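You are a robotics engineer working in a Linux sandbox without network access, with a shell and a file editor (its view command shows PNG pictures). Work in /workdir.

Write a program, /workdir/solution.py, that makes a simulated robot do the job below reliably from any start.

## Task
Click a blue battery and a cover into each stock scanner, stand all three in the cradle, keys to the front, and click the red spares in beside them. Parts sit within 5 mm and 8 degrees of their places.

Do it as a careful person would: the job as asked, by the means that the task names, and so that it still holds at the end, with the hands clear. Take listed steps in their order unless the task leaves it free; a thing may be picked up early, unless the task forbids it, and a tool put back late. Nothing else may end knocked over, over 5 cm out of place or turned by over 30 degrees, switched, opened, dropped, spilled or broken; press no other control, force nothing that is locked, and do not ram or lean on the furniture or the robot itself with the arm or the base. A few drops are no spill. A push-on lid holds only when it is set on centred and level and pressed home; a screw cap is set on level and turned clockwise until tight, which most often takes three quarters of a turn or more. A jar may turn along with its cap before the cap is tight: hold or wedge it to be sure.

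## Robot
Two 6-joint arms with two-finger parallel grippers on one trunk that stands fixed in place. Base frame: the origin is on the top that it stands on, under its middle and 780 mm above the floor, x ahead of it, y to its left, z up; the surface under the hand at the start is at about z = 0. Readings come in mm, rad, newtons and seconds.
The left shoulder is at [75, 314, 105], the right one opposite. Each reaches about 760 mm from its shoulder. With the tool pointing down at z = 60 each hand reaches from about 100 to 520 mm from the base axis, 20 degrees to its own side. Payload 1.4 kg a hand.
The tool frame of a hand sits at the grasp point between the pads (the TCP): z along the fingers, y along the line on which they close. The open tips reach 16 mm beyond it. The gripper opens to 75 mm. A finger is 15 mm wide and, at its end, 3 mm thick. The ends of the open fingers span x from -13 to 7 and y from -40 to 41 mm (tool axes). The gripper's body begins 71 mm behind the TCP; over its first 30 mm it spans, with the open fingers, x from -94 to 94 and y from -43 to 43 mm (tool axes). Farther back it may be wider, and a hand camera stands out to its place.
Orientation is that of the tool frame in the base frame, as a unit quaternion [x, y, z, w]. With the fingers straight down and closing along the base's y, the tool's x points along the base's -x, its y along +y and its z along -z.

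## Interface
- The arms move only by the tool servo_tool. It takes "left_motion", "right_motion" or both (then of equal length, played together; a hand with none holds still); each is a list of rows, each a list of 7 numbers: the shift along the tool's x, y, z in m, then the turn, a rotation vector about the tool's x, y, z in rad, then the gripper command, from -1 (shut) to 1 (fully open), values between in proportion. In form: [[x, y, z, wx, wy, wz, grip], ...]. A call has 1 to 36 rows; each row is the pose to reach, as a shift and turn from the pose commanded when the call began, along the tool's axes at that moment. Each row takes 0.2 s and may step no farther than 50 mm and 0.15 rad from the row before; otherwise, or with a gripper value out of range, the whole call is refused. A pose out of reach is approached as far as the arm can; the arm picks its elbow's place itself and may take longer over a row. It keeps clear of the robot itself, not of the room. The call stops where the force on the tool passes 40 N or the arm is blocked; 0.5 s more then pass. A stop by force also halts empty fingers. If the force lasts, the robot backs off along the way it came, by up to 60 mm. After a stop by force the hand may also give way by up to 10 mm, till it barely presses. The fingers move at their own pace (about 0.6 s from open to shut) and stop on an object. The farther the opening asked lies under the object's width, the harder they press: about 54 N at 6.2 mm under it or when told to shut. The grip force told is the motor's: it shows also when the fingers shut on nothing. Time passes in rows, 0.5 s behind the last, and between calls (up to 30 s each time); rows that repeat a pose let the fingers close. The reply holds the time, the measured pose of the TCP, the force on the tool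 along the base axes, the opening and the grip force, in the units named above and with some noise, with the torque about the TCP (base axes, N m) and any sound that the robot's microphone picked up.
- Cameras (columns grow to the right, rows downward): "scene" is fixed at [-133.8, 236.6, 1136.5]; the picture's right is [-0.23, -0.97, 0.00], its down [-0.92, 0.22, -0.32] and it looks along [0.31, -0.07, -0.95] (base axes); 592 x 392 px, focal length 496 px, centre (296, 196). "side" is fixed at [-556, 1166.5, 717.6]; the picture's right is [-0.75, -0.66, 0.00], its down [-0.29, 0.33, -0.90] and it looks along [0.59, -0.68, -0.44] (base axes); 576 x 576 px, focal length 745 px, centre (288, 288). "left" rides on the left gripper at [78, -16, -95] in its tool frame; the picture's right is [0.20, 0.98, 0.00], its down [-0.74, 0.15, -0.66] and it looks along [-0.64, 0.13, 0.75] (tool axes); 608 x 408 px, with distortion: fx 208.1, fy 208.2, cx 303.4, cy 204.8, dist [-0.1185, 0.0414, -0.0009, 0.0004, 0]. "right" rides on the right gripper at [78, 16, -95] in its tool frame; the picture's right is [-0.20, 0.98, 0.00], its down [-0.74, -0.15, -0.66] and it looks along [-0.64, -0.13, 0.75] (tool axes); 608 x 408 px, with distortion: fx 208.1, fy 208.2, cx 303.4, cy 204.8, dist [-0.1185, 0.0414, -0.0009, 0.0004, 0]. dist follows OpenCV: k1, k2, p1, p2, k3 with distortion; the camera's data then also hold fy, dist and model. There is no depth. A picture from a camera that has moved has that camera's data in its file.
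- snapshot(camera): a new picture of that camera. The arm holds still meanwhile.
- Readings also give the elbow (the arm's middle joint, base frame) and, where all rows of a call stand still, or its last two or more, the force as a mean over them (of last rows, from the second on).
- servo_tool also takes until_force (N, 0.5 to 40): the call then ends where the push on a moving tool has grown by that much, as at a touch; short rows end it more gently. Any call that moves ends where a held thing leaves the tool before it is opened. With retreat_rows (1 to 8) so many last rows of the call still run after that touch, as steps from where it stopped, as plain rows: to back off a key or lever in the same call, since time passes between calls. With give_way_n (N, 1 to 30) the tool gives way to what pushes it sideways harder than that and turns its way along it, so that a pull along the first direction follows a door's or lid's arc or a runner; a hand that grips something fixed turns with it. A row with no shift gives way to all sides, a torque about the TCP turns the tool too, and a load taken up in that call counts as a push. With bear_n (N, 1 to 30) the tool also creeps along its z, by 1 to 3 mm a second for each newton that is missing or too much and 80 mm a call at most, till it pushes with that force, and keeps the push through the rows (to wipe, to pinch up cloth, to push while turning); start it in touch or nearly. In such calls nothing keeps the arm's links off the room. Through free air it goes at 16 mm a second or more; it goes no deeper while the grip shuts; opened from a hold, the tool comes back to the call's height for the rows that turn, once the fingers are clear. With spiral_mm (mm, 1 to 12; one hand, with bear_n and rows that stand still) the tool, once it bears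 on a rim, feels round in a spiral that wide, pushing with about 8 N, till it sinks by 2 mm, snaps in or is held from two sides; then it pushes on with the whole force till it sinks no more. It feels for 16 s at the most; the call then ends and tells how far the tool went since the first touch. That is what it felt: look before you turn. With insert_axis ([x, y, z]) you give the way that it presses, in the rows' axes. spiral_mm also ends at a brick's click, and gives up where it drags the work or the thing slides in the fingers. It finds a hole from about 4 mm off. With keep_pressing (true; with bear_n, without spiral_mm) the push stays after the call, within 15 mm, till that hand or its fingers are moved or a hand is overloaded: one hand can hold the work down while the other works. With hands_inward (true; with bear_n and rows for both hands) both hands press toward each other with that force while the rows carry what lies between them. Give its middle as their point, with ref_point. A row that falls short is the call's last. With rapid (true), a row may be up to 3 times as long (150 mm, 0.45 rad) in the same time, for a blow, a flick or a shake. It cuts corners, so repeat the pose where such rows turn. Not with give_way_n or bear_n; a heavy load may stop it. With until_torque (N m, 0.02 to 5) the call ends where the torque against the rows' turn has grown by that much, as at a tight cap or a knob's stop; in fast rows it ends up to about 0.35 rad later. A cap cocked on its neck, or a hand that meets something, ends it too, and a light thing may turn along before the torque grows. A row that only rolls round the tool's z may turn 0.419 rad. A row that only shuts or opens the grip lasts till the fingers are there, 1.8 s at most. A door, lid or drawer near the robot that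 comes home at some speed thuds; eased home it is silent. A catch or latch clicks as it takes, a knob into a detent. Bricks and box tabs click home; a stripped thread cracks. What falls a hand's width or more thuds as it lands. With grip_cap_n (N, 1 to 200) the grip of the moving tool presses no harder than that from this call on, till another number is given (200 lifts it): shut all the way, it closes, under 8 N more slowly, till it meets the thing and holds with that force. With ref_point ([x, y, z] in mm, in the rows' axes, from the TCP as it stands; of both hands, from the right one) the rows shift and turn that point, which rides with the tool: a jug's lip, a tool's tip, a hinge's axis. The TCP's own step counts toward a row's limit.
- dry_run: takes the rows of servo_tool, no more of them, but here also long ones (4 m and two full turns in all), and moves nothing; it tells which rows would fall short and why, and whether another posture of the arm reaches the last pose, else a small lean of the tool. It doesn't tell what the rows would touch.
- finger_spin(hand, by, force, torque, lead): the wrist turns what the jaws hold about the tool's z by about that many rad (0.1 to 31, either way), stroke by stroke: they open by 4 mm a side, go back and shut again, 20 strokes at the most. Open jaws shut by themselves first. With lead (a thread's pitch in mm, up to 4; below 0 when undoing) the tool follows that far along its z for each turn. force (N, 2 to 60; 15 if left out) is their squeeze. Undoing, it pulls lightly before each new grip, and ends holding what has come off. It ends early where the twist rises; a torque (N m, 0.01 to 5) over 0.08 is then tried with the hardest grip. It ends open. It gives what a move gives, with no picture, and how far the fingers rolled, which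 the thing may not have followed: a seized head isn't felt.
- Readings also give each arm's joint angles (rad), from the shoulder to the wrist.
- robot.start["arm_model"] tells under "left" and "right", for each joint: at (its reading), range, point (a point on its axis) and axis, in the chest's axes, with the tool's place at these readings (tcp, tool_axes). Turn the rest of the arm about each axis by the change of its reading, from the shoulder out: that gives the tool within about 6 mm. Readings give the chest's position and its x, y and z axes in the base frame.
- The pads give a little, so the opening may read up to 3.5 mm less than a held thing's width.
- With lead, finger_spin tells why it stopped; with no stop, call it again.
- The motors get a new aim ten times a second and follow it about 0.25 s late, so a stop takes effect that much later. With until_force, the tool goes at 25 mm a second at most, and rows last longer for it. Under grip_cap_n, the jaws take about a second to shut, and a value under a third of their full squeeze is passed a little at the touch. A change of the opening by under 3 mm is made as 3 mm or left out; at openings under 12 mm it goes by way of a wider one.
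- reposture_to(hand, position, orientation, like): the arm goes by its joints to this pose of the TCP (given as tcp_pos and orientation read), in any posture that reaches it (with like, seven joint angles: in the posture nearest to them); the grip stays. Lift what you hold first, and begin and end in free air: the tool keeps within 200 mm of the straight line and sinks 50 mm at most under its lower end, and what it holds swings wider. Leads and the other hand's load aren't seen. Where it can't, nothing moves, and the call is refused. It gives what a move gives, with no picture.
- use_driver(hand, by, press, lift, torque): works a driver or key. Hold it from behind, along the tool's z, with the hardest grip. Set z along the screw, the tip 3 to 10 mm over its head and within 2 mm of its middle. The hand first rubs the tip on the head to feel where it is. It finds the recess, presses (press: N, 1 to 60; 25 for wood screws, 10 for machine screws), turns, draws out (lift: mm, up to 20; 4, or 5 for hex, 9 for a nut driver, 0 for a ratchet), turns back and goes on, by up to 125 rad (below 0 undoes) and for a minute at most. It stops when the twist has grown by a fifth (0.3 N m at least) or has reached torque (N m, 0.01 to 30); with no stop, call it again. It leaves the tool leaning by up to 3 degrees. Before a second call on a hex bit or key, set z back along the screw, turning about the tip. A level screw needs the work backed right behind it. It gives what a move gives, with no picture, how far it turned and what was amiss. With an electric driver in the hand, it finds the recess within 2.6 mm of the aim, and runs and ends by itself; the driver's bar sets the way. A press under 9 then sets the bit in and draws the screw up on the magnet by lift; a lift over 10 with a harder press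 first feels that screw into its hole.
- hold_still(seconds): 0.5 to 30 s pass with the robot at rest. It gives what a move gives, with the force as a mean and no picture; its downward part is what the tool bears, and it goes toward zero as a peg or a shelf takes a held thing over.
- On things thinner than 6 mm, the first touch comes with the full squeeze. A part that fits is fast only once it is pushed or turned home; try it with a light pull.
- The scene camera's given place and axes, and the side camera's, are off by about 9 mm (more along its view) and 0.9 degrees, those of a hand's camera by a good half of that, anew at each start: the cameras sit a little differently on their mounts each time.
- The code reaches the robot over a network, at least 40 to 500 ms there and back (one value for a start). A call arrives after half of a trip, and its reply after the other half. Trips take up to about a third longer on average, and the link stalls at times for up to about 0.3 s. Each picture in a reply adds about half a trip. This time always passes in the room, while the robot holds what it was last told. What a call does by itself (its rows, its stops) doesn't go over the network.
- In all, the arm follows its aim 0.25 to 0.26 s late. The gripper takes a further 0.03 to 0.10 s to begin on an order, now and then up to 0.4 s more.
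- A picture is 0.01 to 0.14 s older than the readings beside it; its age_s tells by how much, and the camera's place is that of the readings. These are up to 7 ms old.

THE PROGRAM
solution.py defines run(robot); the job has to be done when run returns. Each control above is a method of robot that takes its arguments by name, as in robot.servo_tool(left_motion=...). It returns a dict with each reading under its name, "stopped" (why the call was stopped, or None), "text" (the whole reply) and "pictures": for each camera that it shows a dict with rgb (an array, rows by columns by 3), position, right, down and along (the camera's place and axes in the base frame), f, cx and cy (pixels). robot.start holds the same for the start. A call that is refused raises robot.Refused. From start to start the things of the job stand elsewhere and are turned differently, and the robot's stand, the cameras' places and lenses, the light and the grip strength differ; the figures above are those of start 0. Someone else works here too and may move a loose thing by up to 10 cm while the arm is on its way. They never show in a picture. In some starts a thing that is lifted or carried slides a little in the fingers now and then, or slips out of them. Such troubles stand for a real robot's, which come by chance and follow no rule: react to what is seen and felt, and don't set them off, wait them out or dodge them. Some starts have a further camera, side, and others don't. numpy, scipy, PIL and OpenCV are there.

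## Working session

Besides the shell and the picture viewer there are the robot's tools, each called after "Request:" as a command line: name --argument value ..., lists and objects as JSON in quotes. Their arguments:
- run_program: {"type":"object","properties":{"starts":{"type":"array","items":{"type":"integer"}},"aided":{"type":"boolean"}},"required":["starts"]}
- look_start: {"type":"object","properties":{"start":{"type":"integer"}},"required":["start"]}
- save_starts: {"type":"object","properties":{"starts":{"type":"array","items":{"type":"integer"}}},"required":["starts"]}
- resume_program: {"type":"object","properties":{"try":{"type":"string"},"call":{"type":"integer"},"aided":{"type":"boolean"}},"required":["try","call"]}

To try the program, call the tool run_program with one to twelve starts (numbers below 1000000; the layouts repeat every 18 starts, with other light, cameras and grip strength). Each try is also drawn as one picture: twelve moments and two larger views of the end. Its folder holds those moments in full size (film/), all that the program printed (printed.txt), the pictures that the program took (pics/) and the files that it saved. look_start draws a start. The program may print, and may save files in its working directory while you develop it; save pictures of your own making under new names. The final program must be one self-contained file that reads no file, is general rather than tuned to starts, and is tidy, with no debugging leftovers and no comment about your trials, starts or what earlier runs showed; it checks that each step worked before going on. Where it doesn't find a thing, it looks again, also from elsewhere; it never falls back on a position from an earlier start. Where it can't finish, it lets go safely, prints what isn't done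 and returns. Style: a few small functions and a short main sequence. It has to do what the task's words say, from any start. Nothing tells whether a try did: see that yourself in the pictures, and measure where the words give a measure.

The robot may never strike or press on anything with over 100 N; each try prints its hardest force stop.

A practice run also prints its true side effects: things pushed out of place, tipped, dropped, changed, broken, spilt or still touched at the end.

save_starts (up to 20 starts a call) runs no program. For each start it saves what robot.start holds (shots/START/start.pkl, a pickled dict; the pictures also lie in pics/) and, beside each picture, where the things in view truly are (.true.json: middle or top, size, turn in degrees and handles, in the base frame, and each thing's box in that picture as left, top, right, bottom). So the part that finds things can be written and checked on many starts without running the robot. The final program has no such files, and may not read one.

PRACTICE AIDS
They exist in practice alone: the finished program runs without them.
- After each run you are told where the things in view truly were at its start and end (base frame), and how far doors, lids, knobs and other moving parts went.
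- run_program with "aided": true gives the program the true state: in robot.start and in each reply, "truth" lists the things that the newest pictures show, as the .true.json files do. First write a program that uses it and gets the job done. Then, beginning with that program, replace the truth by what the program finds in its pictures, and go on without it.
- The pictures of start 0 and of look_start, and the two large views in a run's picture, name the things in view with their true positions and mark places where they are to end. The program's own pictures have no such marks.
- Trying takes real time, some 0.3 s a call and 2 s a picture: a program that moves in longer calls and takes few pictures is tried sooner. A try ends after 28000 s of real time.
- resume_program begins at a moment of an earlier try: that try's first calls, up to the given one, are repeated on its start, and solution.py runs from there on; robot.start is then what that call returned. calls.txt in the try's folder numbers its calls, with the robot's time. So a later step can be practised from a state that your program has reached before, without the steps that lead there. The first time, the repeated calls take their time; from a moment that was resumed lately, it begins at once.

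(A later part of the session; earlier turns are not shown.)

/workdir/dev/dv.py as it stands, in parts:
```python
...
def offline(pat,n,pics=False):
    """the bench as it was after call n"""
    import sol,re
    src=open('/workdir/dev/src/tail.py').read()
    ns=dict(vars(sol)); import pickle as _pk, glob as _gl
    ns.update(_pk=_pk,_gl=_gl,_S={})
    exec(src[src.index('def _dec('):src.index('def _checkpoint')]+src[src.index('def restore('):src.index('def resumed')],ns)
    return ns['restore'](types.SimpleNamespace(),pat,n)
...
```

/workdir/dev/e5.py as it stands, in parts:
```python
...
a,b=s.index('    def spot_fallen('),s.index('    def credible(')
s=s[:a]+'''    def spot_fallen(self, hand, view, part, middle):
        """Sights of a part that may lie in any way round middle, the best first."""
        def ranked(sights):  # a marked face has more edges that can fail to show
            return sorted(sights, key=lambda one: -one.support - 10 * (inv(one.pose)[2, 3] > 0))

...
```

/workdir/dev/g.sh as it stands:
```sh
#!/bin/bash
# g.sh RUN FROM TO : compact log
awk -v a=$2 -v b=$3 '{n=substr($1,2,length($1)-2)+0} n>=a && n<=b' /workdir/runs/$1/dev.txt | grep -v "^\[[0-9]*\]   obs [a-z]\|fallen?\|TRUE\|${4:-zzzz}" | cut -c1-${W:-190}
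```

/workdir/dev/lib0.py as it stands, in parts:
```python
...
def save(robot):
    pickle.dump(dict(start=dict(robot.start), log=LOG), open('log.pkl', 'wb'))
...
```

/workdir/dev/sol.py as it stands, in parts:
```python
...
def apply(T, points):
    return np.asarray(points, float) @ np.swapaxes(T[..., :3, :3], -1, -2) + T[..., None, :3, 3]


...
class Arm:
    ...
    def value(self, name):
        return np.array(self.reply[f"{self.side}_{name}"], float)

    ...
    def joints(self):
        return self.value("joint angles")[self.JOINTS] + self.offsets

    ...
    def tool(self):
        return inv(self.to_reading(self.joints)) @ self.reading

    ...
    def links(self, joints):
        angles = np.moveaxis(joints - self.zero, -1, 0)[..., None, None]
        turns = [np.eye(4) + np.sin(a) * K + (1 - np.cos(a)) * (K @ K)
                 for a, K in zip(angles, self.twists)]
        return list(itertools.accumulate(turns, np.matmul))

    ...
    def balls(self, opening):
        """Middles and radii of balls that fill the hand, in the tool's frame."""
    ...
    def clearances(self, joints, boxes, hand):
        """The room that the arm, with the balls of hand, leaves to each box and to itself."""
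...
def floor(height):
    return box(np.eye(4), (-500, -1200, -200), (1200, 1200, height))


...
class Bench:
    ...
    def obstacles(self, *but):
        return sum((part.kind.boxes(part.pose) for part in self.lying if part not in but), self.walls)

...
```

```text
cover [ 485. -241.] on 0 True 14
cover [ 481. -159.] on 1 True 6
red spare [ 315. -196.] on 3 True 22
red spare [ 396. -156.] on 3 True 22
All done.

start 64: the program ran to its end; ended at 1102 s after 658 calls; force stops 0; side effects: none; picture: runs/031_start64/film.png
truly, at the start (base frame, mm): stock scanner middle [425.0, 535.0, 21.0], turned -88.0 degrees; stock scanner middle [423.0, 635.0, 21.0], turned -93.0 degrees; stock scanner middle [208.0, 593.0, 21.0], turned -66.0 degrees; scanner battery middle [215.0, -147.0, 15.0], turned 86.0 degrees; scanner battery middle [219.0, -240.0, 15.0], turned -94.0 degrees; scanner battery middle [299.0, -160.0, 15.0], turned -88.0 degrees; spare battery middle [285.0, -233.0, 18.0], turned 176.0 degrees; spare battery middle [381.0, -160.0, 18.0], turned -85.0 degrees; battery cover middle [381.0, -245.0, 17.0], turned -90.0 degrees; battery cover middle [467.0, -162.0, 17.0], turned -90.0 degrees; battery cover middle [469.0, -245.0, 17.0], turned -90.0 degrees; rubber stamp middle [250.0, -320.0, 39.0], turned -90.0 degrees; price checker middle [612.0, -345.0, 104.0], turned -90.0 degrees; scanner cradle middle [243.0, 270.0, 30.0], turned -90.0 degrees; block of goods-in forms middle [265.0, -460.0, 5.0], turned -90.0 degrees; ticket printer switch middle [525.0, -524.0, 103.0], slid to 0.0 (shut 0.0, open 14.0)
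truly, at the end (base frame, mm): stock scanner middle [246.0, 330.0, 95.0], turned -90.0 degrees; stock scanner middle [246.0, 255.0, 95.0], turned -90.0 degrees; stock scanner middle [246.0, 405.0, 95.0], turned -90.0 degrees; scanner battery middle [260.0, 255.0, 107.0], turned 90.0 degrees; scanner battery middle [260.0, 330.0, 107.0], turned 90.0 degrees; spare battery middle [243.0, 120.0, 30.0], turned 90.0 degrees; spare battery middle [243.0, 182.0, 30.0], turned -90.0 degrees; battery cover middle [262.0, 330.0, 107.0], turned 90.0 degrees; battery cover middle [262.0, 255.0, 107.0], turned 90.0 degrees; battery cover middle [262.0, 405.0, 107.0], turned 90.0 degrees; rubber stamp middle [250.0, -320.0, 39.0], turned -90.0 degrees; block of goods-in forms middle [265.0, -460.0, 5.0], turned -90.0 degrees; scanner cradle middle [243.0, 270.0, 30.0], turned -90.0 degrees; price checker switch middle [610.0, -338.0, 210.0], slid to 0.0 (shut 0.0, open 14.0); price checker middle [612.0, -345.0, 104.0], turned -90.0 degrees; lab beaker middle [395.0, 725.0, 48.0], turned -180.0 degrees
truly, parts that move: ticket printer switch slides from 0 (shut) to 14 (open) mm: 0 at the start, 0 to 0 on the way, 0 at the end; price checker switch slides from 0 (shut) to 14 (open) mm: 0 at the start, 0 to 0 on the way, 0 at the end; flip lid turns from 0 (shut) to 165 (open) degrees: -0 at the start, -0 to -0 on the way, 0 at the end; kitchen scale tare button slides from 0 (shut) to 2 (open) mm: -0 at the start, -0 to -0 on the way, -0 at the end; flip lid turns from 0 (shut) to 165 (open) degrees: 0 at the start, 0 to 0 on the way, 0 at the end; flip lid turns from 0 (shut) to 165 (open) degrees: 0 at the start, 0 to 0 on the way, 0 at the end; top drawer unit drawer slides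 from 0 (shut) to 455 (open) mm: 0 at the start, 0 to 0 on the way, 0 at the end
blue battery [ 232. -213.] on 1 True 6
blue battery [ 215. -149.] on 0 True 22
blue battery [ 300. -161.] on 2 True 14
cover [ 384. -245.] on 0 False 30
cover [ 384. -245.] on 2 True 14
cover [ 471. -243.] on 1 False 30
cover [ 471. -243.] on 0 True 22
cover [ 468. -159.] on 1 True 14
stand: the scanner with cover is not in the fingers
red spare [ 288. -234.] on 3 True 14
red spare [ 382. -157.] on 3 True 6
All done.

start 65: the program ran to its end; ended at 1213 s after 671 calls; force stops 0; side effects: none; picture: runs/031_start65/film.png
truly, at the start (base frame, mm): stock scanner middle [425.0, 535.0, 21.0], turned -88.0 degrees; stock scanner middle [375.0, 642.0, 21.0], turned -84.0 degrees; stock scanner middle [202.0, 600.0, 21.0], turned 71.0 degrees; scanner battery middle [217.0, -160.0, 15.0], turned -87.0 degrees; scanner battery middle [204.0, -228.0, 15.0], turned 91.0 degrees; scanner battery middle [299.0, -160.0, 15.0], turned -88.0 degrees; spare battery middle [301.0, -240.0, 18.0], turned -92.0 degrees; spare battery middle [381.0, -160.0, 18.0], turned -85.0 degrees; battery cover middle [381.0, -245.0, 17.0], turned -90.0 degrees; battery cover middle [467.0, -162.0, 17.0], turned -90.0 degrees; battery cover middle [469.0, -245.0, 17.0], turned -90.0 degrees; rubber stamp middle [250.0, -320.0, 39.0], turned -90.0 degrees; price checker middle [612.0, -345.0, 104.0], turned -90.0 degrees; block of goods-in forms middle [265.0, -460.0, 5.0], turned -90.0 degrees; ticket printer switch middle [525.0, -524.0, 103.0], slid to 0.0 (shut 0.0, open 14.0); scanner cradle middle [243.0, 270.0, 30.0], turned -90.0 degrees
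truly, at the end (base frame, mm): stock scanner middle [246.0, 255.0, 95.0], turned -90.0 degrees; stock scanner middle [245.0, 329.0, 95.0], turned -90.0 degrees; stock scanner middle [250.0, 405.0, 95.0], turned -90.0 degrees; scanner battery middle [265.0, 405.0, 106.0], turned 90.0 degrees; scanner battery middle [260.0, 255.0, 107.0], turned -90.0 degrees; scanner battery middle [259.0, 329.0, 107.0], turned 90.0 degrees; spare battery middle [243.0, 120.0, 30.0], turned -90.0 degrees; spare battery middle [243.0, 182.0, 30.0], turned -90.0 degrees; battery cover middle [262.0, 255.0, 107.0], turned 90.0 degrees; battery cover middle [261.0, 329.0, 107.0], turned 90.0 degrees; battery cover middle [267.0, 405.0, 106.0], turned 90.0 degrees; rubber stamp middle [250.0, -320.0, 39.0], turned -90.0 degrees; block of goods-in forms middle [265.0, -460.0, 5.0], turned -90.0 degrees; scanner cradle middle [243.0, 270.0, 30.0], turned -90.0 degrees; price checker switch middle [610.0, -338.0, 210.0], slid to 0.0 (shut 0.0, open 14.0); price checker middle [612.0, -345.0, 104.0], turned -90.0 degrees
truly, parts that move: ticket printer switch slides from 0 (shut) to 14 (open) mm: 0 at the start, 0 to 0 on the way, 0 at the end; price checker switch slides from 0 (shut) to 14 (open) mm: 0 at the start, 0 to 0 on the way, 0 at the end; flip lid turns from 0 (shut) to 165 (open) degrees: 0 at the start, 0 to 0 on the way, 0 at the end; kitchen scale tare button slides from 0 (shut) to 2 (open) mm: -0 at the start, -0 to -0 on the way, -0 at the end
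blue battery [ 196. -234.] on 0 False 30
blue battery [ 193. -236.] on 2 True 6
blue battery [ 210. -170.] on 1 True 14
blue battery [ 291. -174.] on 0 True 6
cover [ 367. -262.] on 1 False 30
cover [ 367. -262.] on 0 False 30
cover [ 367. -262.] on 2 True 6
cover [ 457. -266.] on 0 False 30
cover [ 457. -266.] on 1 True 22
cover [ 456. -182.] on 0 True 14
red spare [ 290. -253.] on 3 True 6
red spare [ 372. -176.] on 3 True 6
All done.
```

```bash
cd /workdir/dev
python3 - <<'E'
from PIL import Image; import glob
ims=[]
for s in range(54,66):
    f=sorted(glob.glob(f'/workdir/runs/031_start{s}/film/*.png'))[-1]; i=Image.open(f).convert('RGB'); ims.append(i.resize((480,int(480*i.size[1]/i.size[0]))))
h=max(i.size[1] for i in ims); S=Image.new('RGB',(480*4,h*3))
for k,i in enumerate(ims): S.paste(i,((k%4)*480,(k//4)*h))
S.save('/tmp/a.png')
E
grep -n "TROUBLE\|DROP\|FOUND\|leant" ../runs/031_start62/dev.txt | cut -c1-150
```

```text
416:[538] TROUBLE the scanner with cover is not in the fingers
417:[538] DROP right scanner with cover [228.4  24.1 138.4]
437:[545] TROUBLE no hand can get a look at the place
439:[545] TROUBLE no hand can get a look at the place
441:[545] TROUBLE no hand can get a look at the place
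443:[545] TROUBLE no hand can get a look at the place
445:[545] TROUBLE no hand can get a look at the place
447:[545] TROUBLE no hand can get a look at the place
449:[545] TROUBLE no hand can get a look at the place
451:[545] TROUBLE no hand can get a look at the place
497:[550] FOUND scanner with cover [108.7  46.3  29.7] [  -0.6    1.5 -100. ] None
511:[578]     right t=1179 {} p [231.7, -18.1, 96.4] F [0.3, 0.0, 0.9] w 65.6 | the right forearm leant on something, up to 6 N
512:[579]     right t=1180 {} p [246.0, -28.1, 107.8] F [-0.3, 1.2, 2.4] w 65.6 | right hand out of reach, approached as far as the arm can: row 4 (ro
513:[580]     right t=1188 {} p [274.9, -303.5, 152.8] F [0.0, 0.1, 0.1] w 65.6 | the right forearm leant on something, up to 12 N / hardest press of 
542:[588] FOUND scanner with cover [224.2 -11.7  13.2] [ -0.3  -0.5 100. ] None
624:[654] TROUBLE the red spare is not in the fingers
625:[654] DROP right red spare [308.    8.2 118.2]
673:[666] FOUND red spare [312.7 -12.   16.9] [ -0.3   1.  100. ] None
803:[754] TROUBLE the red spare does not click
849:[783] TROUBLE the red spare does not click
890:[808] TROUBLE the red spare does not click
```

View /tmp/a.png

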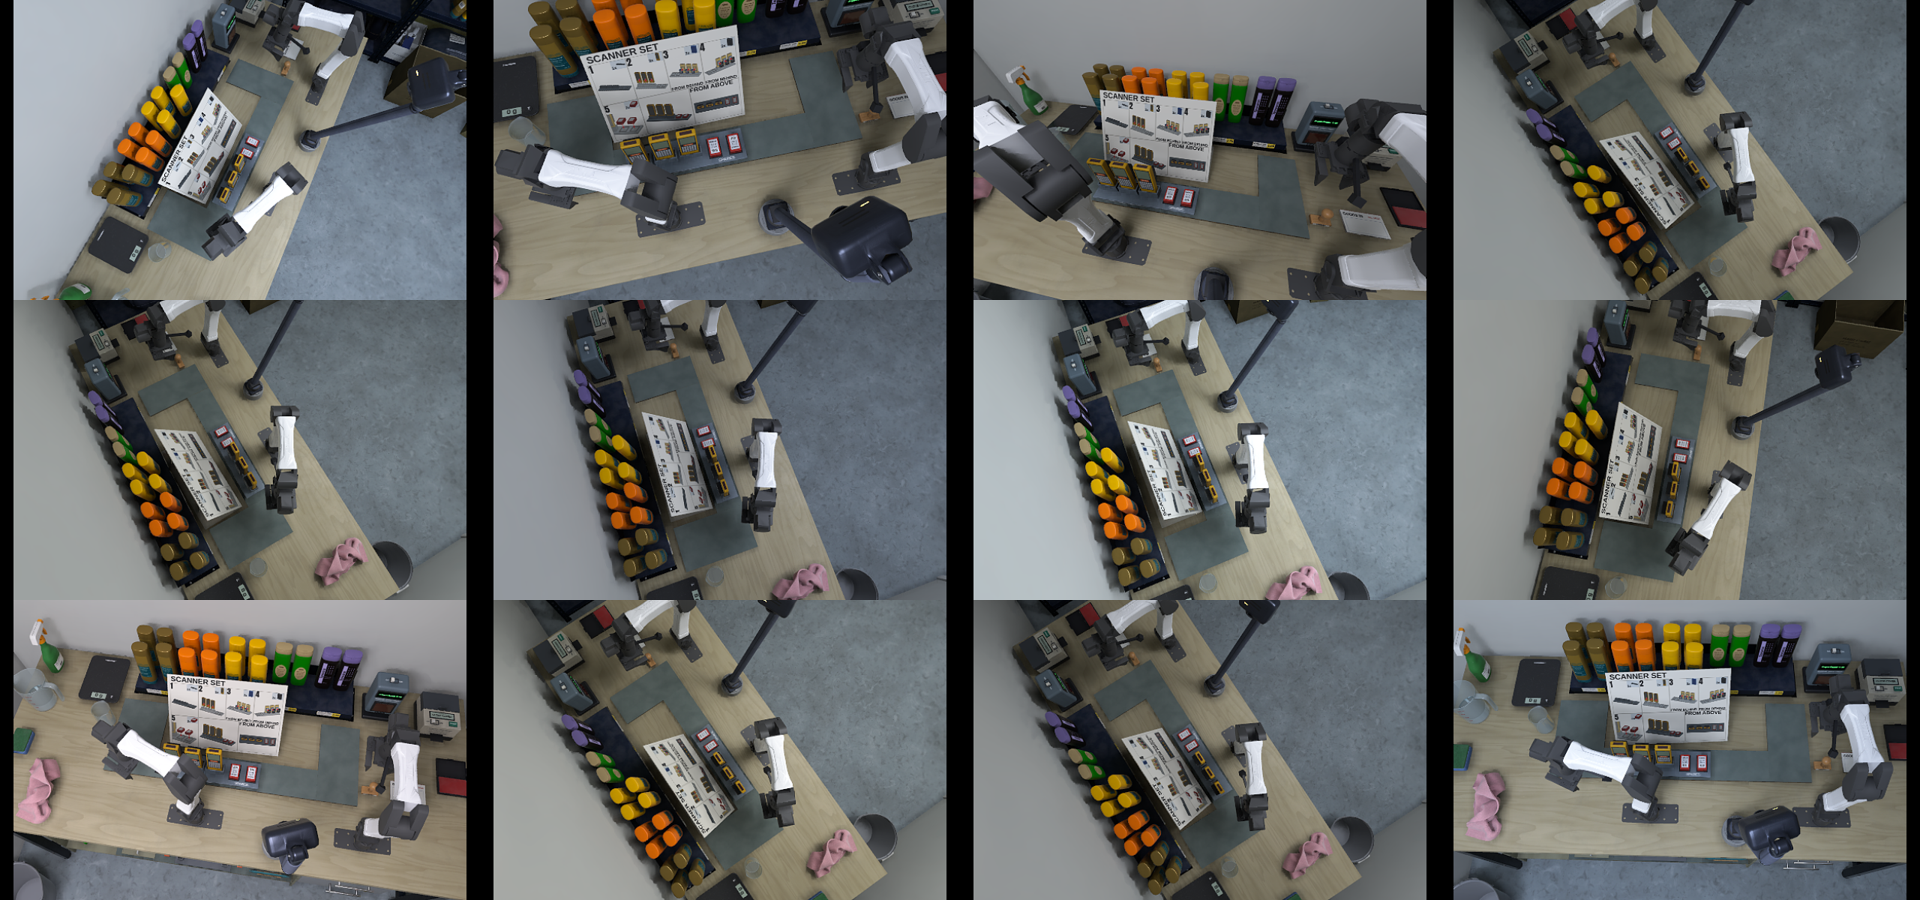

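```bash
cd /workdir/dev; W=260 ./g.sh 031_start62 536 590 "inhand\|track\|STEP\|TROUBLE no" ; echo ....; W=150 ./g.sh 031_start62 715 784 "inhand\|STEP" | cut -c1-150
```

```text
[538]     right t=1043 {} p [225.6, -0.2, 117.3] F [0.2, 1.5, 1.1] w 0.0 | stopped in row 19 (right hand): the held thing left the tool; the commanded pose is now the measured one
[538] TROUBLE the scanner with cover is not in the fingers
[538] DROP right scanner with cover [228.4  24.1 138.4]
[545] search scanner with cover 0 left [228.4  24.1  81. ]
[545]   best 0.95 95 [121.  107.1 113.5] [ 88.1  12.5 -45.6]
[547] search scanner with cover 0 left [121.  107.1 113.5]
[547]   best 0.91 129 [110.4  47.   29.5] [ -1.4  -2.9 -99.9]
[550] search scanner with cover 1 left [110.4  47.   29.5]
[550]   best 0.89 140 [106.7  44.   29.5] [  0.1   4.3 -99.9]
[550] FOUND scanner with cover [108.7  46.3  29.7] [  -0.6    1.5 -100. ] None
[550] lay anew right 45 160
[550] take right scanner with cover [ 45.   -0.   12.2   0.  -55.    0. ] 65.00000000000003
[555] locate scanner with cover 0.72 58
[564]     right t=1151 {'until_force': 12} p [121.5, -7.0, 14.6] F [0.3, -0.1, 1.7] w 66.2 | 
[566] grasp scanner with cover 0 [ 0.5  0.2  0.1  0.3  0.1 -0. ]
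[577]     right t=1178 {'until_force': 8} p [230.2, -18.7, 95.9] F [-1.0, -1.2, 0.8] w 53.4 | 
[577] put [206.8   7.   62.  -58.6] [70.7  0.  70.7] [-9.   1.5 -7.3 -0.3  0.9 -0.6]
[578]     right t=1179 {} p [231.7, -18.1, 96.4] F [0.3, 0.0, 0.9] w 65.6 | the right forearm leant on something, up to 6 N
[579]     right t=1180 {} p [246.0, -28.1, 107.8] F [-0.3, 1.2, 2.4] w 65.6 | right hand out of reach, approached as far as the arm can: row 4 (row 4: joint 4 at its end (1 is at the shoulder); short by 16.0 mm and 0.017 rad) / the right forearm leant on somet
[580]     right t=1188 {} p [274.9, -303.5, 152.8] F [0.0, 0.1, 0.1] w 65.6 | the right forearm leant on something, up to 12 N / hardest press of base, trunk or arm so far: 44 N
[581]     left t=1198 {} p [236.7, 119.8, 188.1] F [0.0, 0.5, 0.1] w 74.6 | hardest press of base, trunk or arm so far: 44 N
[582]     left t=1201 {} p [182.3, 76.5, 178.3] F [0.0, -0.4, 0.5] w 74.6 | hardest press of base, trunk or arm so far: 44 N
[583] search scanner with cover 0 left [203.8  14.9  16.2]
[583]   best 0.78 98 [222.6 -13.7  15. ] [  0.7  -1.3 100. ]
[584]     left t=1219 {} p [202.8, 487.8, 210.6] F [-0.2, 1.3, 0.5] w 74.6 | hardest press of base, trunk or arm so far: 44 N
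[585]     left t=1222 {} p [164.7, 500.2, 151.2] F [0.7, 0.2, 0.5] w 74.6 | hardest press of base, trunk or arm so far: 44 N
[586]     right t=1228 {} p [207.4, -82.3, 169.2] F [0.3, -0.2, -0.5] w 65.6 | hardest press of base, trunk or arm so far: 44 N
[587]     right t=1229 {} p [207.3, -82.0, 169.1] F [-0.5, -0.6, -0.9] w 74.6 | hardest press of base, trunk or arm so far: 44 N
[588] calibrate right 0.95 58 [-1.2 -1.6  8.5 -0.1  0.2  0.1]
[588] search scanner with cover 1 right [222.6 -13.7  15. ]
[588]   best 0.86 136 [226.3 -11.   13.6] [ -0.6   0.2 100. ]
[588] FOUND scanner with cover [224.2 -11.7  13.2] [ -0.3  -0.5 100. ] None
[588] take right scanner with cover [  15.    0.   18. -180.    0.    0.] 65.00000000000003
[589]     right t=1240 {} p [231.5, -42.1, 66.4] F [0.7, 0.5, -0.7] w 74.6 | hardest press of base, trunk or arm so far: 44 N
[590]     right t=1242 {} p [231.6, -42.2, 66.3] F [0.5, 1.2, 1.0] w 65.6 | hardest press of base, trunk or arm so far: 44 N
....
[715]     right t=1502 {} p [396.2, -194.6, 62.7] F [0.1, -0.1, -0.3] w 68.2 | hardest press of base, trunk or arm so far: 44 N
[716] track red spare 0.96
[717]     right t=1504 {} p [396.0, -195.3, 58.7] F [-0.2, 0.2, -0.6] w 68.2 | hardest press of base, trunk or arm so far: 44 N
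[718]     right t=1506 {'until_force': 12} p [394.9, -195.8, 39.4] F [-0.2, -0.7, 0.7] w 68.2 | hardest press of base, trunk or arm so far: 44 N
[719]     right t=1507 {} p [396.2, -195.5, 37.4] F [-0.4, -0.7, 0.5] w 68.2 | hardest press of base, trunk or arm so far: 44 N
[719] grasp red spare 0 [ 0.1  0.3  0.5  0.2 -0.  -0. ]
[720]     right t=1509 {} p [396.1, -195.6, 37.5] F [-0.6, 0.5, 1.3] w 55.0 | hardest press of base, trunk or arm so far: 44 N
[722]     right t=1511 {} p [395.9, -195.7, 70.8] F [0.4, -0.1, -1.7] w 55.0 | hardest press of base, trunk or arm so far: 44 N
[724]     right t=1520 {} p [295.4, 78.8, 110.3] F [2.1, 2.4, -0.3] w 55.0 | hardest press of base, trunk or arm so far: 44 N
[725]     right t=1524 {} p [256.2, 168.2, 120.2] F [0.4, 0.6, -0.1] w 55.0 | hardest press of base, trunk or arm so far: 44 N
[726] locate cradle 0.89 122
[727]     right t=1526 {} p [255.5, 170.0, 86.9] F [0.8, 0.5, -0.4] w 55.0 | hardest press of base, trunk or arm so far: 44 N
[728]     right t=1527 {} p [254.0, 171.5, 85.0] F [0.0, 1.3, 0.3] w 55.0 | hardest press of base, trunk or arm so far: 44 N
[729]     right t=1529 {} p [254.7, 170.5, 87.0] F [-0.6, 0.0, -1.0] w 55.0 | hardest press of base, trunk or arm so far: 44 N
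[730]     right t=1530 {} p [255.0, 171.1, 87.9] F [-0.8, -1.0, -1.3] w 55.0 | hardest press of base, trunk or arm so far: 44 N
[731]     right t=1531 {} p [253.9, 169.6, 84.8] F [0.5, 1.6, -0.2] w 55.0 | hardest press of base, trunk or arm so far: 44 N
[732] track cradle 0.77
[733]     right t=1534 {} p [253.8, 171.1, 63.3] F [0.8, -0.4, 0.5] w 55.0 | hardest press of base, trunk or arm so far: 44 N
[734]     right t=1535 {} p [254.5, 171.1, 62.3] F [0.0, -0.6, -0.8] w 55.0 | hardest press of base, trunk or arm so far: 44 N
[735] track cradle 0.67
[736]     right t=1537 {} p [254.5, 170.3, 51.5] F [0.8, 0.4, -0.5] w 55.0 | hardest press of base, trunk or arm so far: 44 N
[737]     right t=1538 {} p [255.3, 170.6, 48.7] F [0.6, 0.6, -0.1] w 55.0 | hardest press of base, trunk or arm so far: 44 N
[738]     right t=1539 {} p [254.7, 172.4, 51.6] F [-0.2, -0.4, -1.1] w 55.0 | hardest press of base, trunk or arm so far: 44 N
[739]     right t=1540 {} p [255.1, 171.5, 51.6] F [-0.6, -0.5, -0.4] w 55.0 | hardest press of base, trunk or arm so far: 44 N
[740]     right t=1542 {} p [254.3, 169.4, 50.4] F [0.2, 1.7, -1.1] w 55.0 | hardest press of base, trunk or arm so far: 44 N
[741] track cradle 0.51
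[742]     right t=1544 {} p [255.0, 170.8, 50.0] F [-0.9, -0.9, -2.3] w 55.0 | hardest press of base, trunk or arm so far: 44 N
[743]     right t=1545 {} p [255.0, 171.2, 49.4] F [0.3, -0.3, -0.9] w 55.0 | hardest press of base, trunk or arm so far: 44 N
[744]     right t=1546 {} p [255.0, 171.2, 49.4] F [-0.6, -0.9, -0.9] w 55.0 | hardest press of base, trunk or arm so far: 44 N
[745]     right t=1548 {} p [255.1, 170.0, 47.4] F [-0.9, -2.9, -0.8] w 55.0 | hardest press of base, trunk or arm so far: 44 N
[746]     right t=1549 {} p [255.7, 171.4, 49.6] F [0.6, -1.0, -1.9] w 55.0 | hardest press of base, trunk or arm so far: 44 N
[746] over [ 1.   0.7  8.8  0.  -0.1  0. ]
[747]     right t=1550 {'until_force': 6} p [254.3, 170.9, 45.1] F [-0.3, -2.3, -0.5] w 55.0 | hardest press of base, trunk or arm so far: 44 N / stop
[747] touch [-0.6  0.3  4.4  0.3 -0.1  0.1]
[748]     right t=1568 {'bear_n': 8, 'spiral_mm': 4} p [249.8, 170.8, 42.5] F [4.7, -7.3, 8.7] w 55.0 | the right tool went since the first touch: [-2
[748] spiral [-3.6  0.3  3.   0.9 -4.6 -1.4]
[749]     right t=1571 {'bear_n': 14} p [249.6, 170.6, 41.4] F [3.6, -8.6, 13.9] w 55.0 | hardest press of base, trunk or arm so far: 44 N
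[749] pressed [-3.8  0.1  1.8  0.8 -4.6 -1.3]
[750]     right t=1588 {'bear_n': 10, 'spiral_mm': 3} p [250.9, 170.5, 42.4] F [4.1, -0.6, 6.8] w 55.0 | the right tool went since the first touch: [0
[750] spiral [-2.8  0.3  3.   2.1 -3.7 -0.8]
[751]     right t=1591 {'bear_n': 22} p [250.3, 170.3, 38.6] F [3.1, -8.9, 20.8] w 55.0 | hardest press of base, trunk or arm so far: 44 N
[751] pressed [-3.4  0.3 -0.5  2.8 -3.9 -0.9]
[752]     right t=1594 {'bear_n': 30} p [248.9, 168.3, 29.8] F [2.7, -15.4, 32.3] w 55.0 | hardest press of base, trunk or arm so far: 44 N
[752] pressed [-4.8 -1.5 -9.1  3.1 -3.9 -0.8]
[753]     right t=1596 {} p [250.1, 170.6, 38.3] F [3.4, -10.0, 20.3] w 55.0 | hardest press of base, trunk or arm so far: 44 N
[754]     right t=1597 {} p [238.5, 162.2, 62.1] F [0.5, -0.4, -0.7] w 55.0 | hardest press of base, trunk or arm so far: 44 N
[754] TROUBLE the red spare does not click
[755]     right t=1599 {} p [238.6, 162.1, 81.7] F [0.7, 0.8, -0.3] w 55.0 | hardest press of base, trunk or arm so far: 44 N
[756]     right t=1601 {} p [253.8, 170.0, 122.3] F [-0.9, -1.1, -1.4] w 55.0 | hardest press of base, trunk or arm so far: 44 N
[757] locate cradle 0.89 120
[758]     right t=1603 {} p [256.6, 170.3, 84.4] F [0.3, 1.1, -1.2] w 55.0 | hardest press of base, trunk or arm so far: 44 N
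[759]     right t=1604 {} p [256.1, 170.1, 85.0] F [-0.1, -0.2, -1.1] w 55.0 | hardest press of base, trunk or arm so far: 44 N
[760] track cradle 0.75
[761]     right t=1607 {} p [256.1, 171.0, 63.5] F [-0.1, 0.5, 0.2] w 55.0 | hardest press of base, trunk or arm so far: 44 N
[762]     right t=1608 {} p [256.4, 170.5, 60.5] F [-0.8, 0.1, -1.1] w 55.0 | hardest press of base, trunk or arm so far: 44 N
[763]     right t=1609 {} p [255.2, 171.0, 61.2] F [-1.3, -2.4, -1.0] w 55.0 | hardest press of base, trunk or arm so far: 44 N
[764]     right t=1610 {} p [255.4, 169.1, 60.4] F [0.6, 0.8, -0.7] w 55.0 | hardest press of base, trunk or arm so far: 44 N
[765]     right t=1612 {} p [255.7, 171.1, 63.1] F [0.1, -0.6, -1.0] w 55.0 | hardest press of base, trunk or arm so far: 44 N
[766] track cradle 0.63
[767]     right t=1614 {} p [254.0, 170.5, 49.3] F [-0.1, -0.1, -1.1] w 55.0 | hardest press of base, trunk or arm so far: 44 N
[768]     right t=1615 {} p [252.9, 171.9, 48.5] F [-0.8, -2.0, -0.6] w 55.0 | hardest press of base, trunk or arm so far: 44 N
[769]     right t=1616 {} p [254.4, 172.5, 49.7] F [-0.7, -1.6, -1.0] w 55.0 | hardest press of base, trunk or arm so far: 44 N
[770]     right t=1618 {} p [253.4, 171.9, 49.6] F [0.5, 0.5, 0.1] w 55.0 | hardest press of base, trunk or arm so far: 44 N
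[771] track cradle 0.52
[772]     right t=1620 {} p [254.9, 170.0, 46.2] F [1.0, 1.8, 0.1] w 55.0 | hardest press of base, trunk or arm so far: 44 N
[773]     right t=1621 {} p [254.2, 169.2, 47.0] F [0.2, 1.6, -0.1] w 55.0 | hardest press of base, trunk or arm so far: 44 N
[774]     right t=1622 {} p [253.1, 170.4, 48.2] F [-0.3, -0.6, -0.4] w 55.0 | hardest press of base, trunk or arm so far: 44 N
[775]     right t=1623 {} p [253.3, 169.9, 47.8] F [0.0, 0.0, -0.5] w 55.0 | hardest press of base, trunk or arm so far: 44 N
[775] over [-0.5  0.2  8.4  0.1  0.3 -0.1]
[776]     right t=1625 {'until_force': 6} p [252.1, 170.9, 46.6] F [0.8, 1.3, -0.3] w 55.0 | hardest press of base, trunk or arm so far: 44 N / stoppe
[776] touch [-1.7  1.3  7.2  0.3  0.4  0. ]
[777]     right t=1642 {'bear_n': 8, 'spiral_mm': 4} p [253.8, 168.0, 39.0] F [0.7, 4.7, 5.7] w 55.0 | the right tool went since the first touch: [0.7
[777] spiral [ 0.5  0.   2.   6.2 -2.3 -0.2]
[778]     right t=1645 {'bear_n': 14} p [252.9, 167.8, 37.5] F [0.5, 0.0, 12.5] w 55.0 | hardest press of base, trunk or arm so far: 44 N
[778] pressed [-0.5  0.1  0.9  7.  -2.3  0. ]
[779]     right t=1662 {'bear_n': 10, 'spiral_mm': 3} p [252.2, 167.9, 37.7] F [1.6, 0.0, 10.2] w 55.0 | the right tool went since the first touch: [-
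[779] spiral [-1.   0.1  1.1  6.8 -2.8 -0.9]
[780]     right t=1666 {'bear_n': 22} p [251.9, 168.7, 33.3] F [2.1, -7.3, 22.3] w 55.0 | hardest press of base, trunk or arm so far: 44 N
[780] pressed [-1.5  1.2 -2.8  8.  -2.8 -1.1]
[781]     right t=1669 {'bear_n': 30} p [252.5, 171.4, 35.1] F [-0.8, -8.0, 12.6] w 55.0 | hardest press of base, trunk or arm so far: 44 N / stopped 
[781] pressed [-1.2  4.6 -0.1 10.5 -2.6 -1. ]
[782]     right t=1670 {} p [252.6, 171.1, 40.1] F [0.4, 1.2, -0.3] w 55.0 | hardest press of base, trunk or arm so far: 44 N
[783]     right t=1672 {} p [249.9, 166.4, 79.9] F [-0.9, -0.2, -1.7] w 55.0 | hardest press of base, trunk or arm so far: 44 N
[783] TROUBLE the red spare does not click
[784]     right t=1674 {} p [254.4, 169.6, 120.1] F [-0.3, -2.1, -0.9] w 55.0 | hardest press of base, trunk or arm so far: 44 N
```

```bash
cd /workdir/dev; export PYTHONPATH=.:$PYTHONPATH OMP_NUM_THREADS=1; sed -i 's/^awk\(.*\)| cut -c1/awk\1| sed "s#hardest press of base, trunk or arm so far: [0-9]* N##" | grep -v "| $" | cut -c1/' g.sh; W=140 ./g.sh 031_start62 785 863 "STEP" | grep -v "track\|locate" | cut -c1-140; W=140 ./g.sh 031_start62 700 746 | grep "inhand\|take\|REJ"; sed -n '/^\[579\]/p' ../runs/031_start62/dev.txt | cut -c200-500; cat > t80.py <<'E'
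from dv import *
import sys
pat=sys.argv[1]; k=int(sys.argv[2])
for n in map(int,sys.argv[3:]):
    b=offline(pat,n); h=b.hands[k]; bx=[floor(0)]+b.obstacles(); c=h.clearances(h.joints,bx,h.balls(h.value('width')))
    L=h.links(h.joints); nod,wrist=h.pivots[4],h.pivots[3]; motor = nod + .7 * h.axes[4] * (h.axes[4] @ (nod - wrist))
    print(n,h.joints.round(2),'tcp',h.tool[:3,3].round(),'z',h.tool[:3,2].round(1),'elbow',apply(L[2],h.pivots[2:3])[0].round(),'wrist',apply(L[2],[wrist])[0].round(),'motor',apply(L[3],[motor])[0].round(),[(round(c[i]),bx[i][0][:3,3].round().tolist() if i<len(bx) else i-len(bx)) for i in np.argsort(c)[:3]])
E
python3 t80.py 031_start62 1 576 577 578 579
```

```text
[785] inhand red spare 0.24 -29 [-0.2 -0.1  0.2 -0.2  0.1  0.4] 0.47 20 [  3.3   4.3  -1.8 -16.3   0.7  -1.4]
[791] inhand red spare 0.25 7 [ 0.1 -0.2  5.8 -0.1  0.6 -0.6] 0.30 18 [ -0.7   5.7  -2.3 -15.6   0.7  -1.3]
[794] inhand red spare 0.25 7 [ 0.2 -0.   5.7 -0.1  0.7 -0.4] 0.55 23 [ -1.6   6.8  -2.8 -15.5   0.5  -1.3]
[800] inhand red spare 0.37 -12 [-0.3 -0.3  0.3  0.2  0.4 -0.6] 0.44 18 [  2.   10.1  -4.3 -14.2   0.8  -1.3]
[801] over [ 0.3  0.1  8.1 -0.  -0.3 -0.2]
[802]     right t=1696 {'until_force': 6} p [255.8, 173.1, 42.1] F [-0.3, -0.4, 1.7] w 55.0 |  / stopped in row 2 (right hand): TOUCH
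[802] touch [ 1.1  3.9  0.8  0.9 -0.  -0.1]
[803] pressed [ 0.7  3.7 -1.8  1.5 -0.1 -0. ]
[804]     right t=1716 {'bear_n': 10, 'spiral_mm': 3} p [252.8, 173.6, 39.9] F [0.0, -4.5, 9.7] w 55.0 | the right tool went since the first
[804] spiral [-2.   4.8 -1.1  1.7 -0.3  0.7]
[805] pressed [-2.7  4.8 -3.6  2.2 -0.2  0. ]
[806] pressed [ -3.6   3.9 -10.    2.7  -0.   -0.1]
[808] TROUBLE the red spare does not click
[811] inhand red spare 0.08 -49 [ 0.2  0.   0.4 -0.  -0.  -0.2] 0.15 -33 [-0.4 -2.4  1.4 -4.4 -0.6 -1.8]
[814]     right t=1738 {'until_force': 8} p [215.9, -28.8, 28.8] F [0.4, -0.2, -0.1] w 55.0 |  / stopped in row 3 (right hand): TOUCH
[814] put [218.2 -11.8   8.9 -58.6] [  0.   0. 100.] [ 0.2  0.6 -1.   0.1 -0.1  0.1]
[817] take right red spare [   0.     0.    28.8 -107.3  107.3   33.8] 67.0
[828] grasp red spare 0 [ 0.6  0.1  0.6 -0.  -0.1  0. ]
[830] inhand red spare 0.96 55 [ 0.2  0.1  0.5  0.3 -0.2 -0.3] 0.92 54 [ 0.2  0.7  0.3  0.5 -0.3 -0.6]
[832] inhand red spare 0.56 16 [ 0.1  0.1  0.5  0.3 -0.3 -0.4] 0.93 28 [ -1.3   2.1  -7.3 -20.9   0.2  -0.2]
[834] inhand red spare 0.82 43 [ 0.1 -0.1  0.5  0.3 -0.2 -0.6] 0.86 47 [ 0.1 -0.2  0.5  0.3 -0.3 -0.9]
[838] inhand red spare 0.78 38 [ 0.1 -0.1  0.5  0.3 -0.2 -0.5] 0.80 41 [ 0.1 -0.2  0.6  0.3 -0.4 -0.9]
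[844] inhand red spare 0.71 30 [ 0.1  0.   0.5  0.2 -0.2 -0.6] 0.71 31 [ 0.1  0.2  0.4  0.3 -0.3 -1.1]
[850] inhand red spare 0.88 50 [-0.1  0.   0.6  0.6  0.1 -0.3] 0.85 47 [-0.1  0.5  0.5  1.  -0.  -0.6]
[853] over [-0.3 -0.   8.2 -0.  -0.2 -0.1]
[854]     right t=1789 {'until_force': 6} p [254.4, 172.0, 46.3] F [-0.4, -1.1, -0.6] w 55.0 |  / stopped in row 1 (right hand): TOUCH
[854] touch [-0.8  0.6  5.6  0.1 -0.  -0.2]
[855]     right t=1798 {'bear_n': 8, 'spiral_mm': 4} p [253.5, 174.1, 43.3] F [-0.7, -0.8, 2.3] w 55.0 | the right tool went since the first
[855] spiral [-1.4  2.7  2.7 -0.2 -0.8 -0.4]
[856] pressed [-1.7  2.3  0.2  0.3 -0.9 -0.3]
[857]     right t=1818 {'bear_n': 10, 'spiral_mm': 3} p [252.8, 174.0, 41.5] F [1.3, -4.3, 11.2] w 55.0 | the right tool went since the firs
[857] spiral [-2.   2.5  1.  -0.3 -1.2 -1.2]
[858]     right t=1821 {'bear_n': 22} p [252.2, 173.4, 37.9] F [-0.2, -10.9, 23.3] w 55.0 | heard: snap / 
[858] pressed [-2.8  2.1 -2.5  0.2 -0.8 -1. ]
[863] cpu 149.848682687
[704] take right red spare [  0.    0.   28.8 107.3 107.3 -33.8] 67.0
[707]   obs REJECTED red spare [ 399.5 -154.6    4.6 -173.1] miss [-5.3 21.5  1.   0.9  0.5  5.3] chi 47
[707]   obs REJECTED red spare [ 399.5 -154.6    4.6 -173.1] miss [-5.3 21.5  1.   0.9  0.5  5.3] chi 47
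[707] take right red spare [   0.     0.    28.8 -107.3  107.3   33.8] 67.0
[721] inhand red spare 0.93 48 [-0.1  0.3  0.5 -0.2  0.5 -0.1] 0.94 55 [-0.1  2.7 -0.3  0.3  0.1 -0.4]
[723] inhand red spare 0.74 32 [-0.1  0.4  0.5 -0.3  0.2  0.2] 0.69 25 [-0.2  2.5 -0.4 -0.2 -0.2 -0.7]
[726] inhand red spare 0.77 35 [-0.1  0.4  0.5 -0.2  0.1  0.2] 0.81 41 [-0.1  1.3  0.2  0.   0.2  0.2]
[732] inhand red spare 0.73 30 [-0.1  0.4  0.5 -0.2  0.1  0.1] 0.75 35 [-0.1  1.2  0.2  0.1  0.3  0.3]
[735] inhand red spare 0.80 36 [-0.   0.4  0.5 -0.2  0.1  0.1] 0.79 38 [-0.1  1.4  0.1  0.   0.2 -0.1]
[741] inhand red spare 0.84 42 [-0.1  0.2  0.7  0.2  0.4  0.1] 0.86 48 [-0.2  1.3  0.3  0.7  0.7  0.5]
 by 16.0 mm and 0.017 rad) / the right forearm leant on something, up to 45 N / hardest press of base, trunk or arm so far: 44 N / stopped in row 4 (right hand): the arm was blocked (forearm on something outside); the commanded pose is now the measured one
576 [0.5  0.43 2.07 1.11 0.17 1.13] tcp [222. -16. 135.] z [-0.5  0.8 -0.2] elbow [ 175. -237.  345.] wrist [ 345. -144.  183.] motor [ 367. -132.   86.] [(17, [399.0, -154.0, 14.0]), (40, [350.0, 0.0, -100.0]), (64, [321.0, -236.0, 13.0])]
577 [0.51 0.54 2.13 0.92 0.15 1.16] tcp [223. -15.  95.] z [-0.5  0.8 -0.1] elbow [ 196. -225.  332.] wrist [ 341. -145.  141.] motor [ 366. -131.   46.] [(-22, [399.0, -154.0, 14.0]), (0, [350.0, 0.0, -100.0]), (26, [204.0, 15.0, 16.0])]
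578 [0.51 0.56 2.1  0.96 0.15 1.11] tcp [224. -15.  95.] z [-0.5  0.8 -0.1] elbow [ 200. -223.  329.] wrist [ 345. -142.  140.] motor [ 368. -130.   43.] [(-24, [399.0, -154.0, 14.0]), (-3, [350.0, 0.0, -100.0]), (29, [204.0, 15.0, 16.0])]
579 [0.45 0.59 1.99 1.17 0.19 0.8 ] tcp [238. -25. 105.] z [-0.5  0.8 -0.2] elbow [ 211. -226.  324.] wrist [ 374. -147.  149.] motor [ 385. -142.   49.] [(-20, [399.0, -154.0, 14.0]), (3, [350.0, 0.0, -100.0]), (40, [204.0, 15.0, 16.0])]
```

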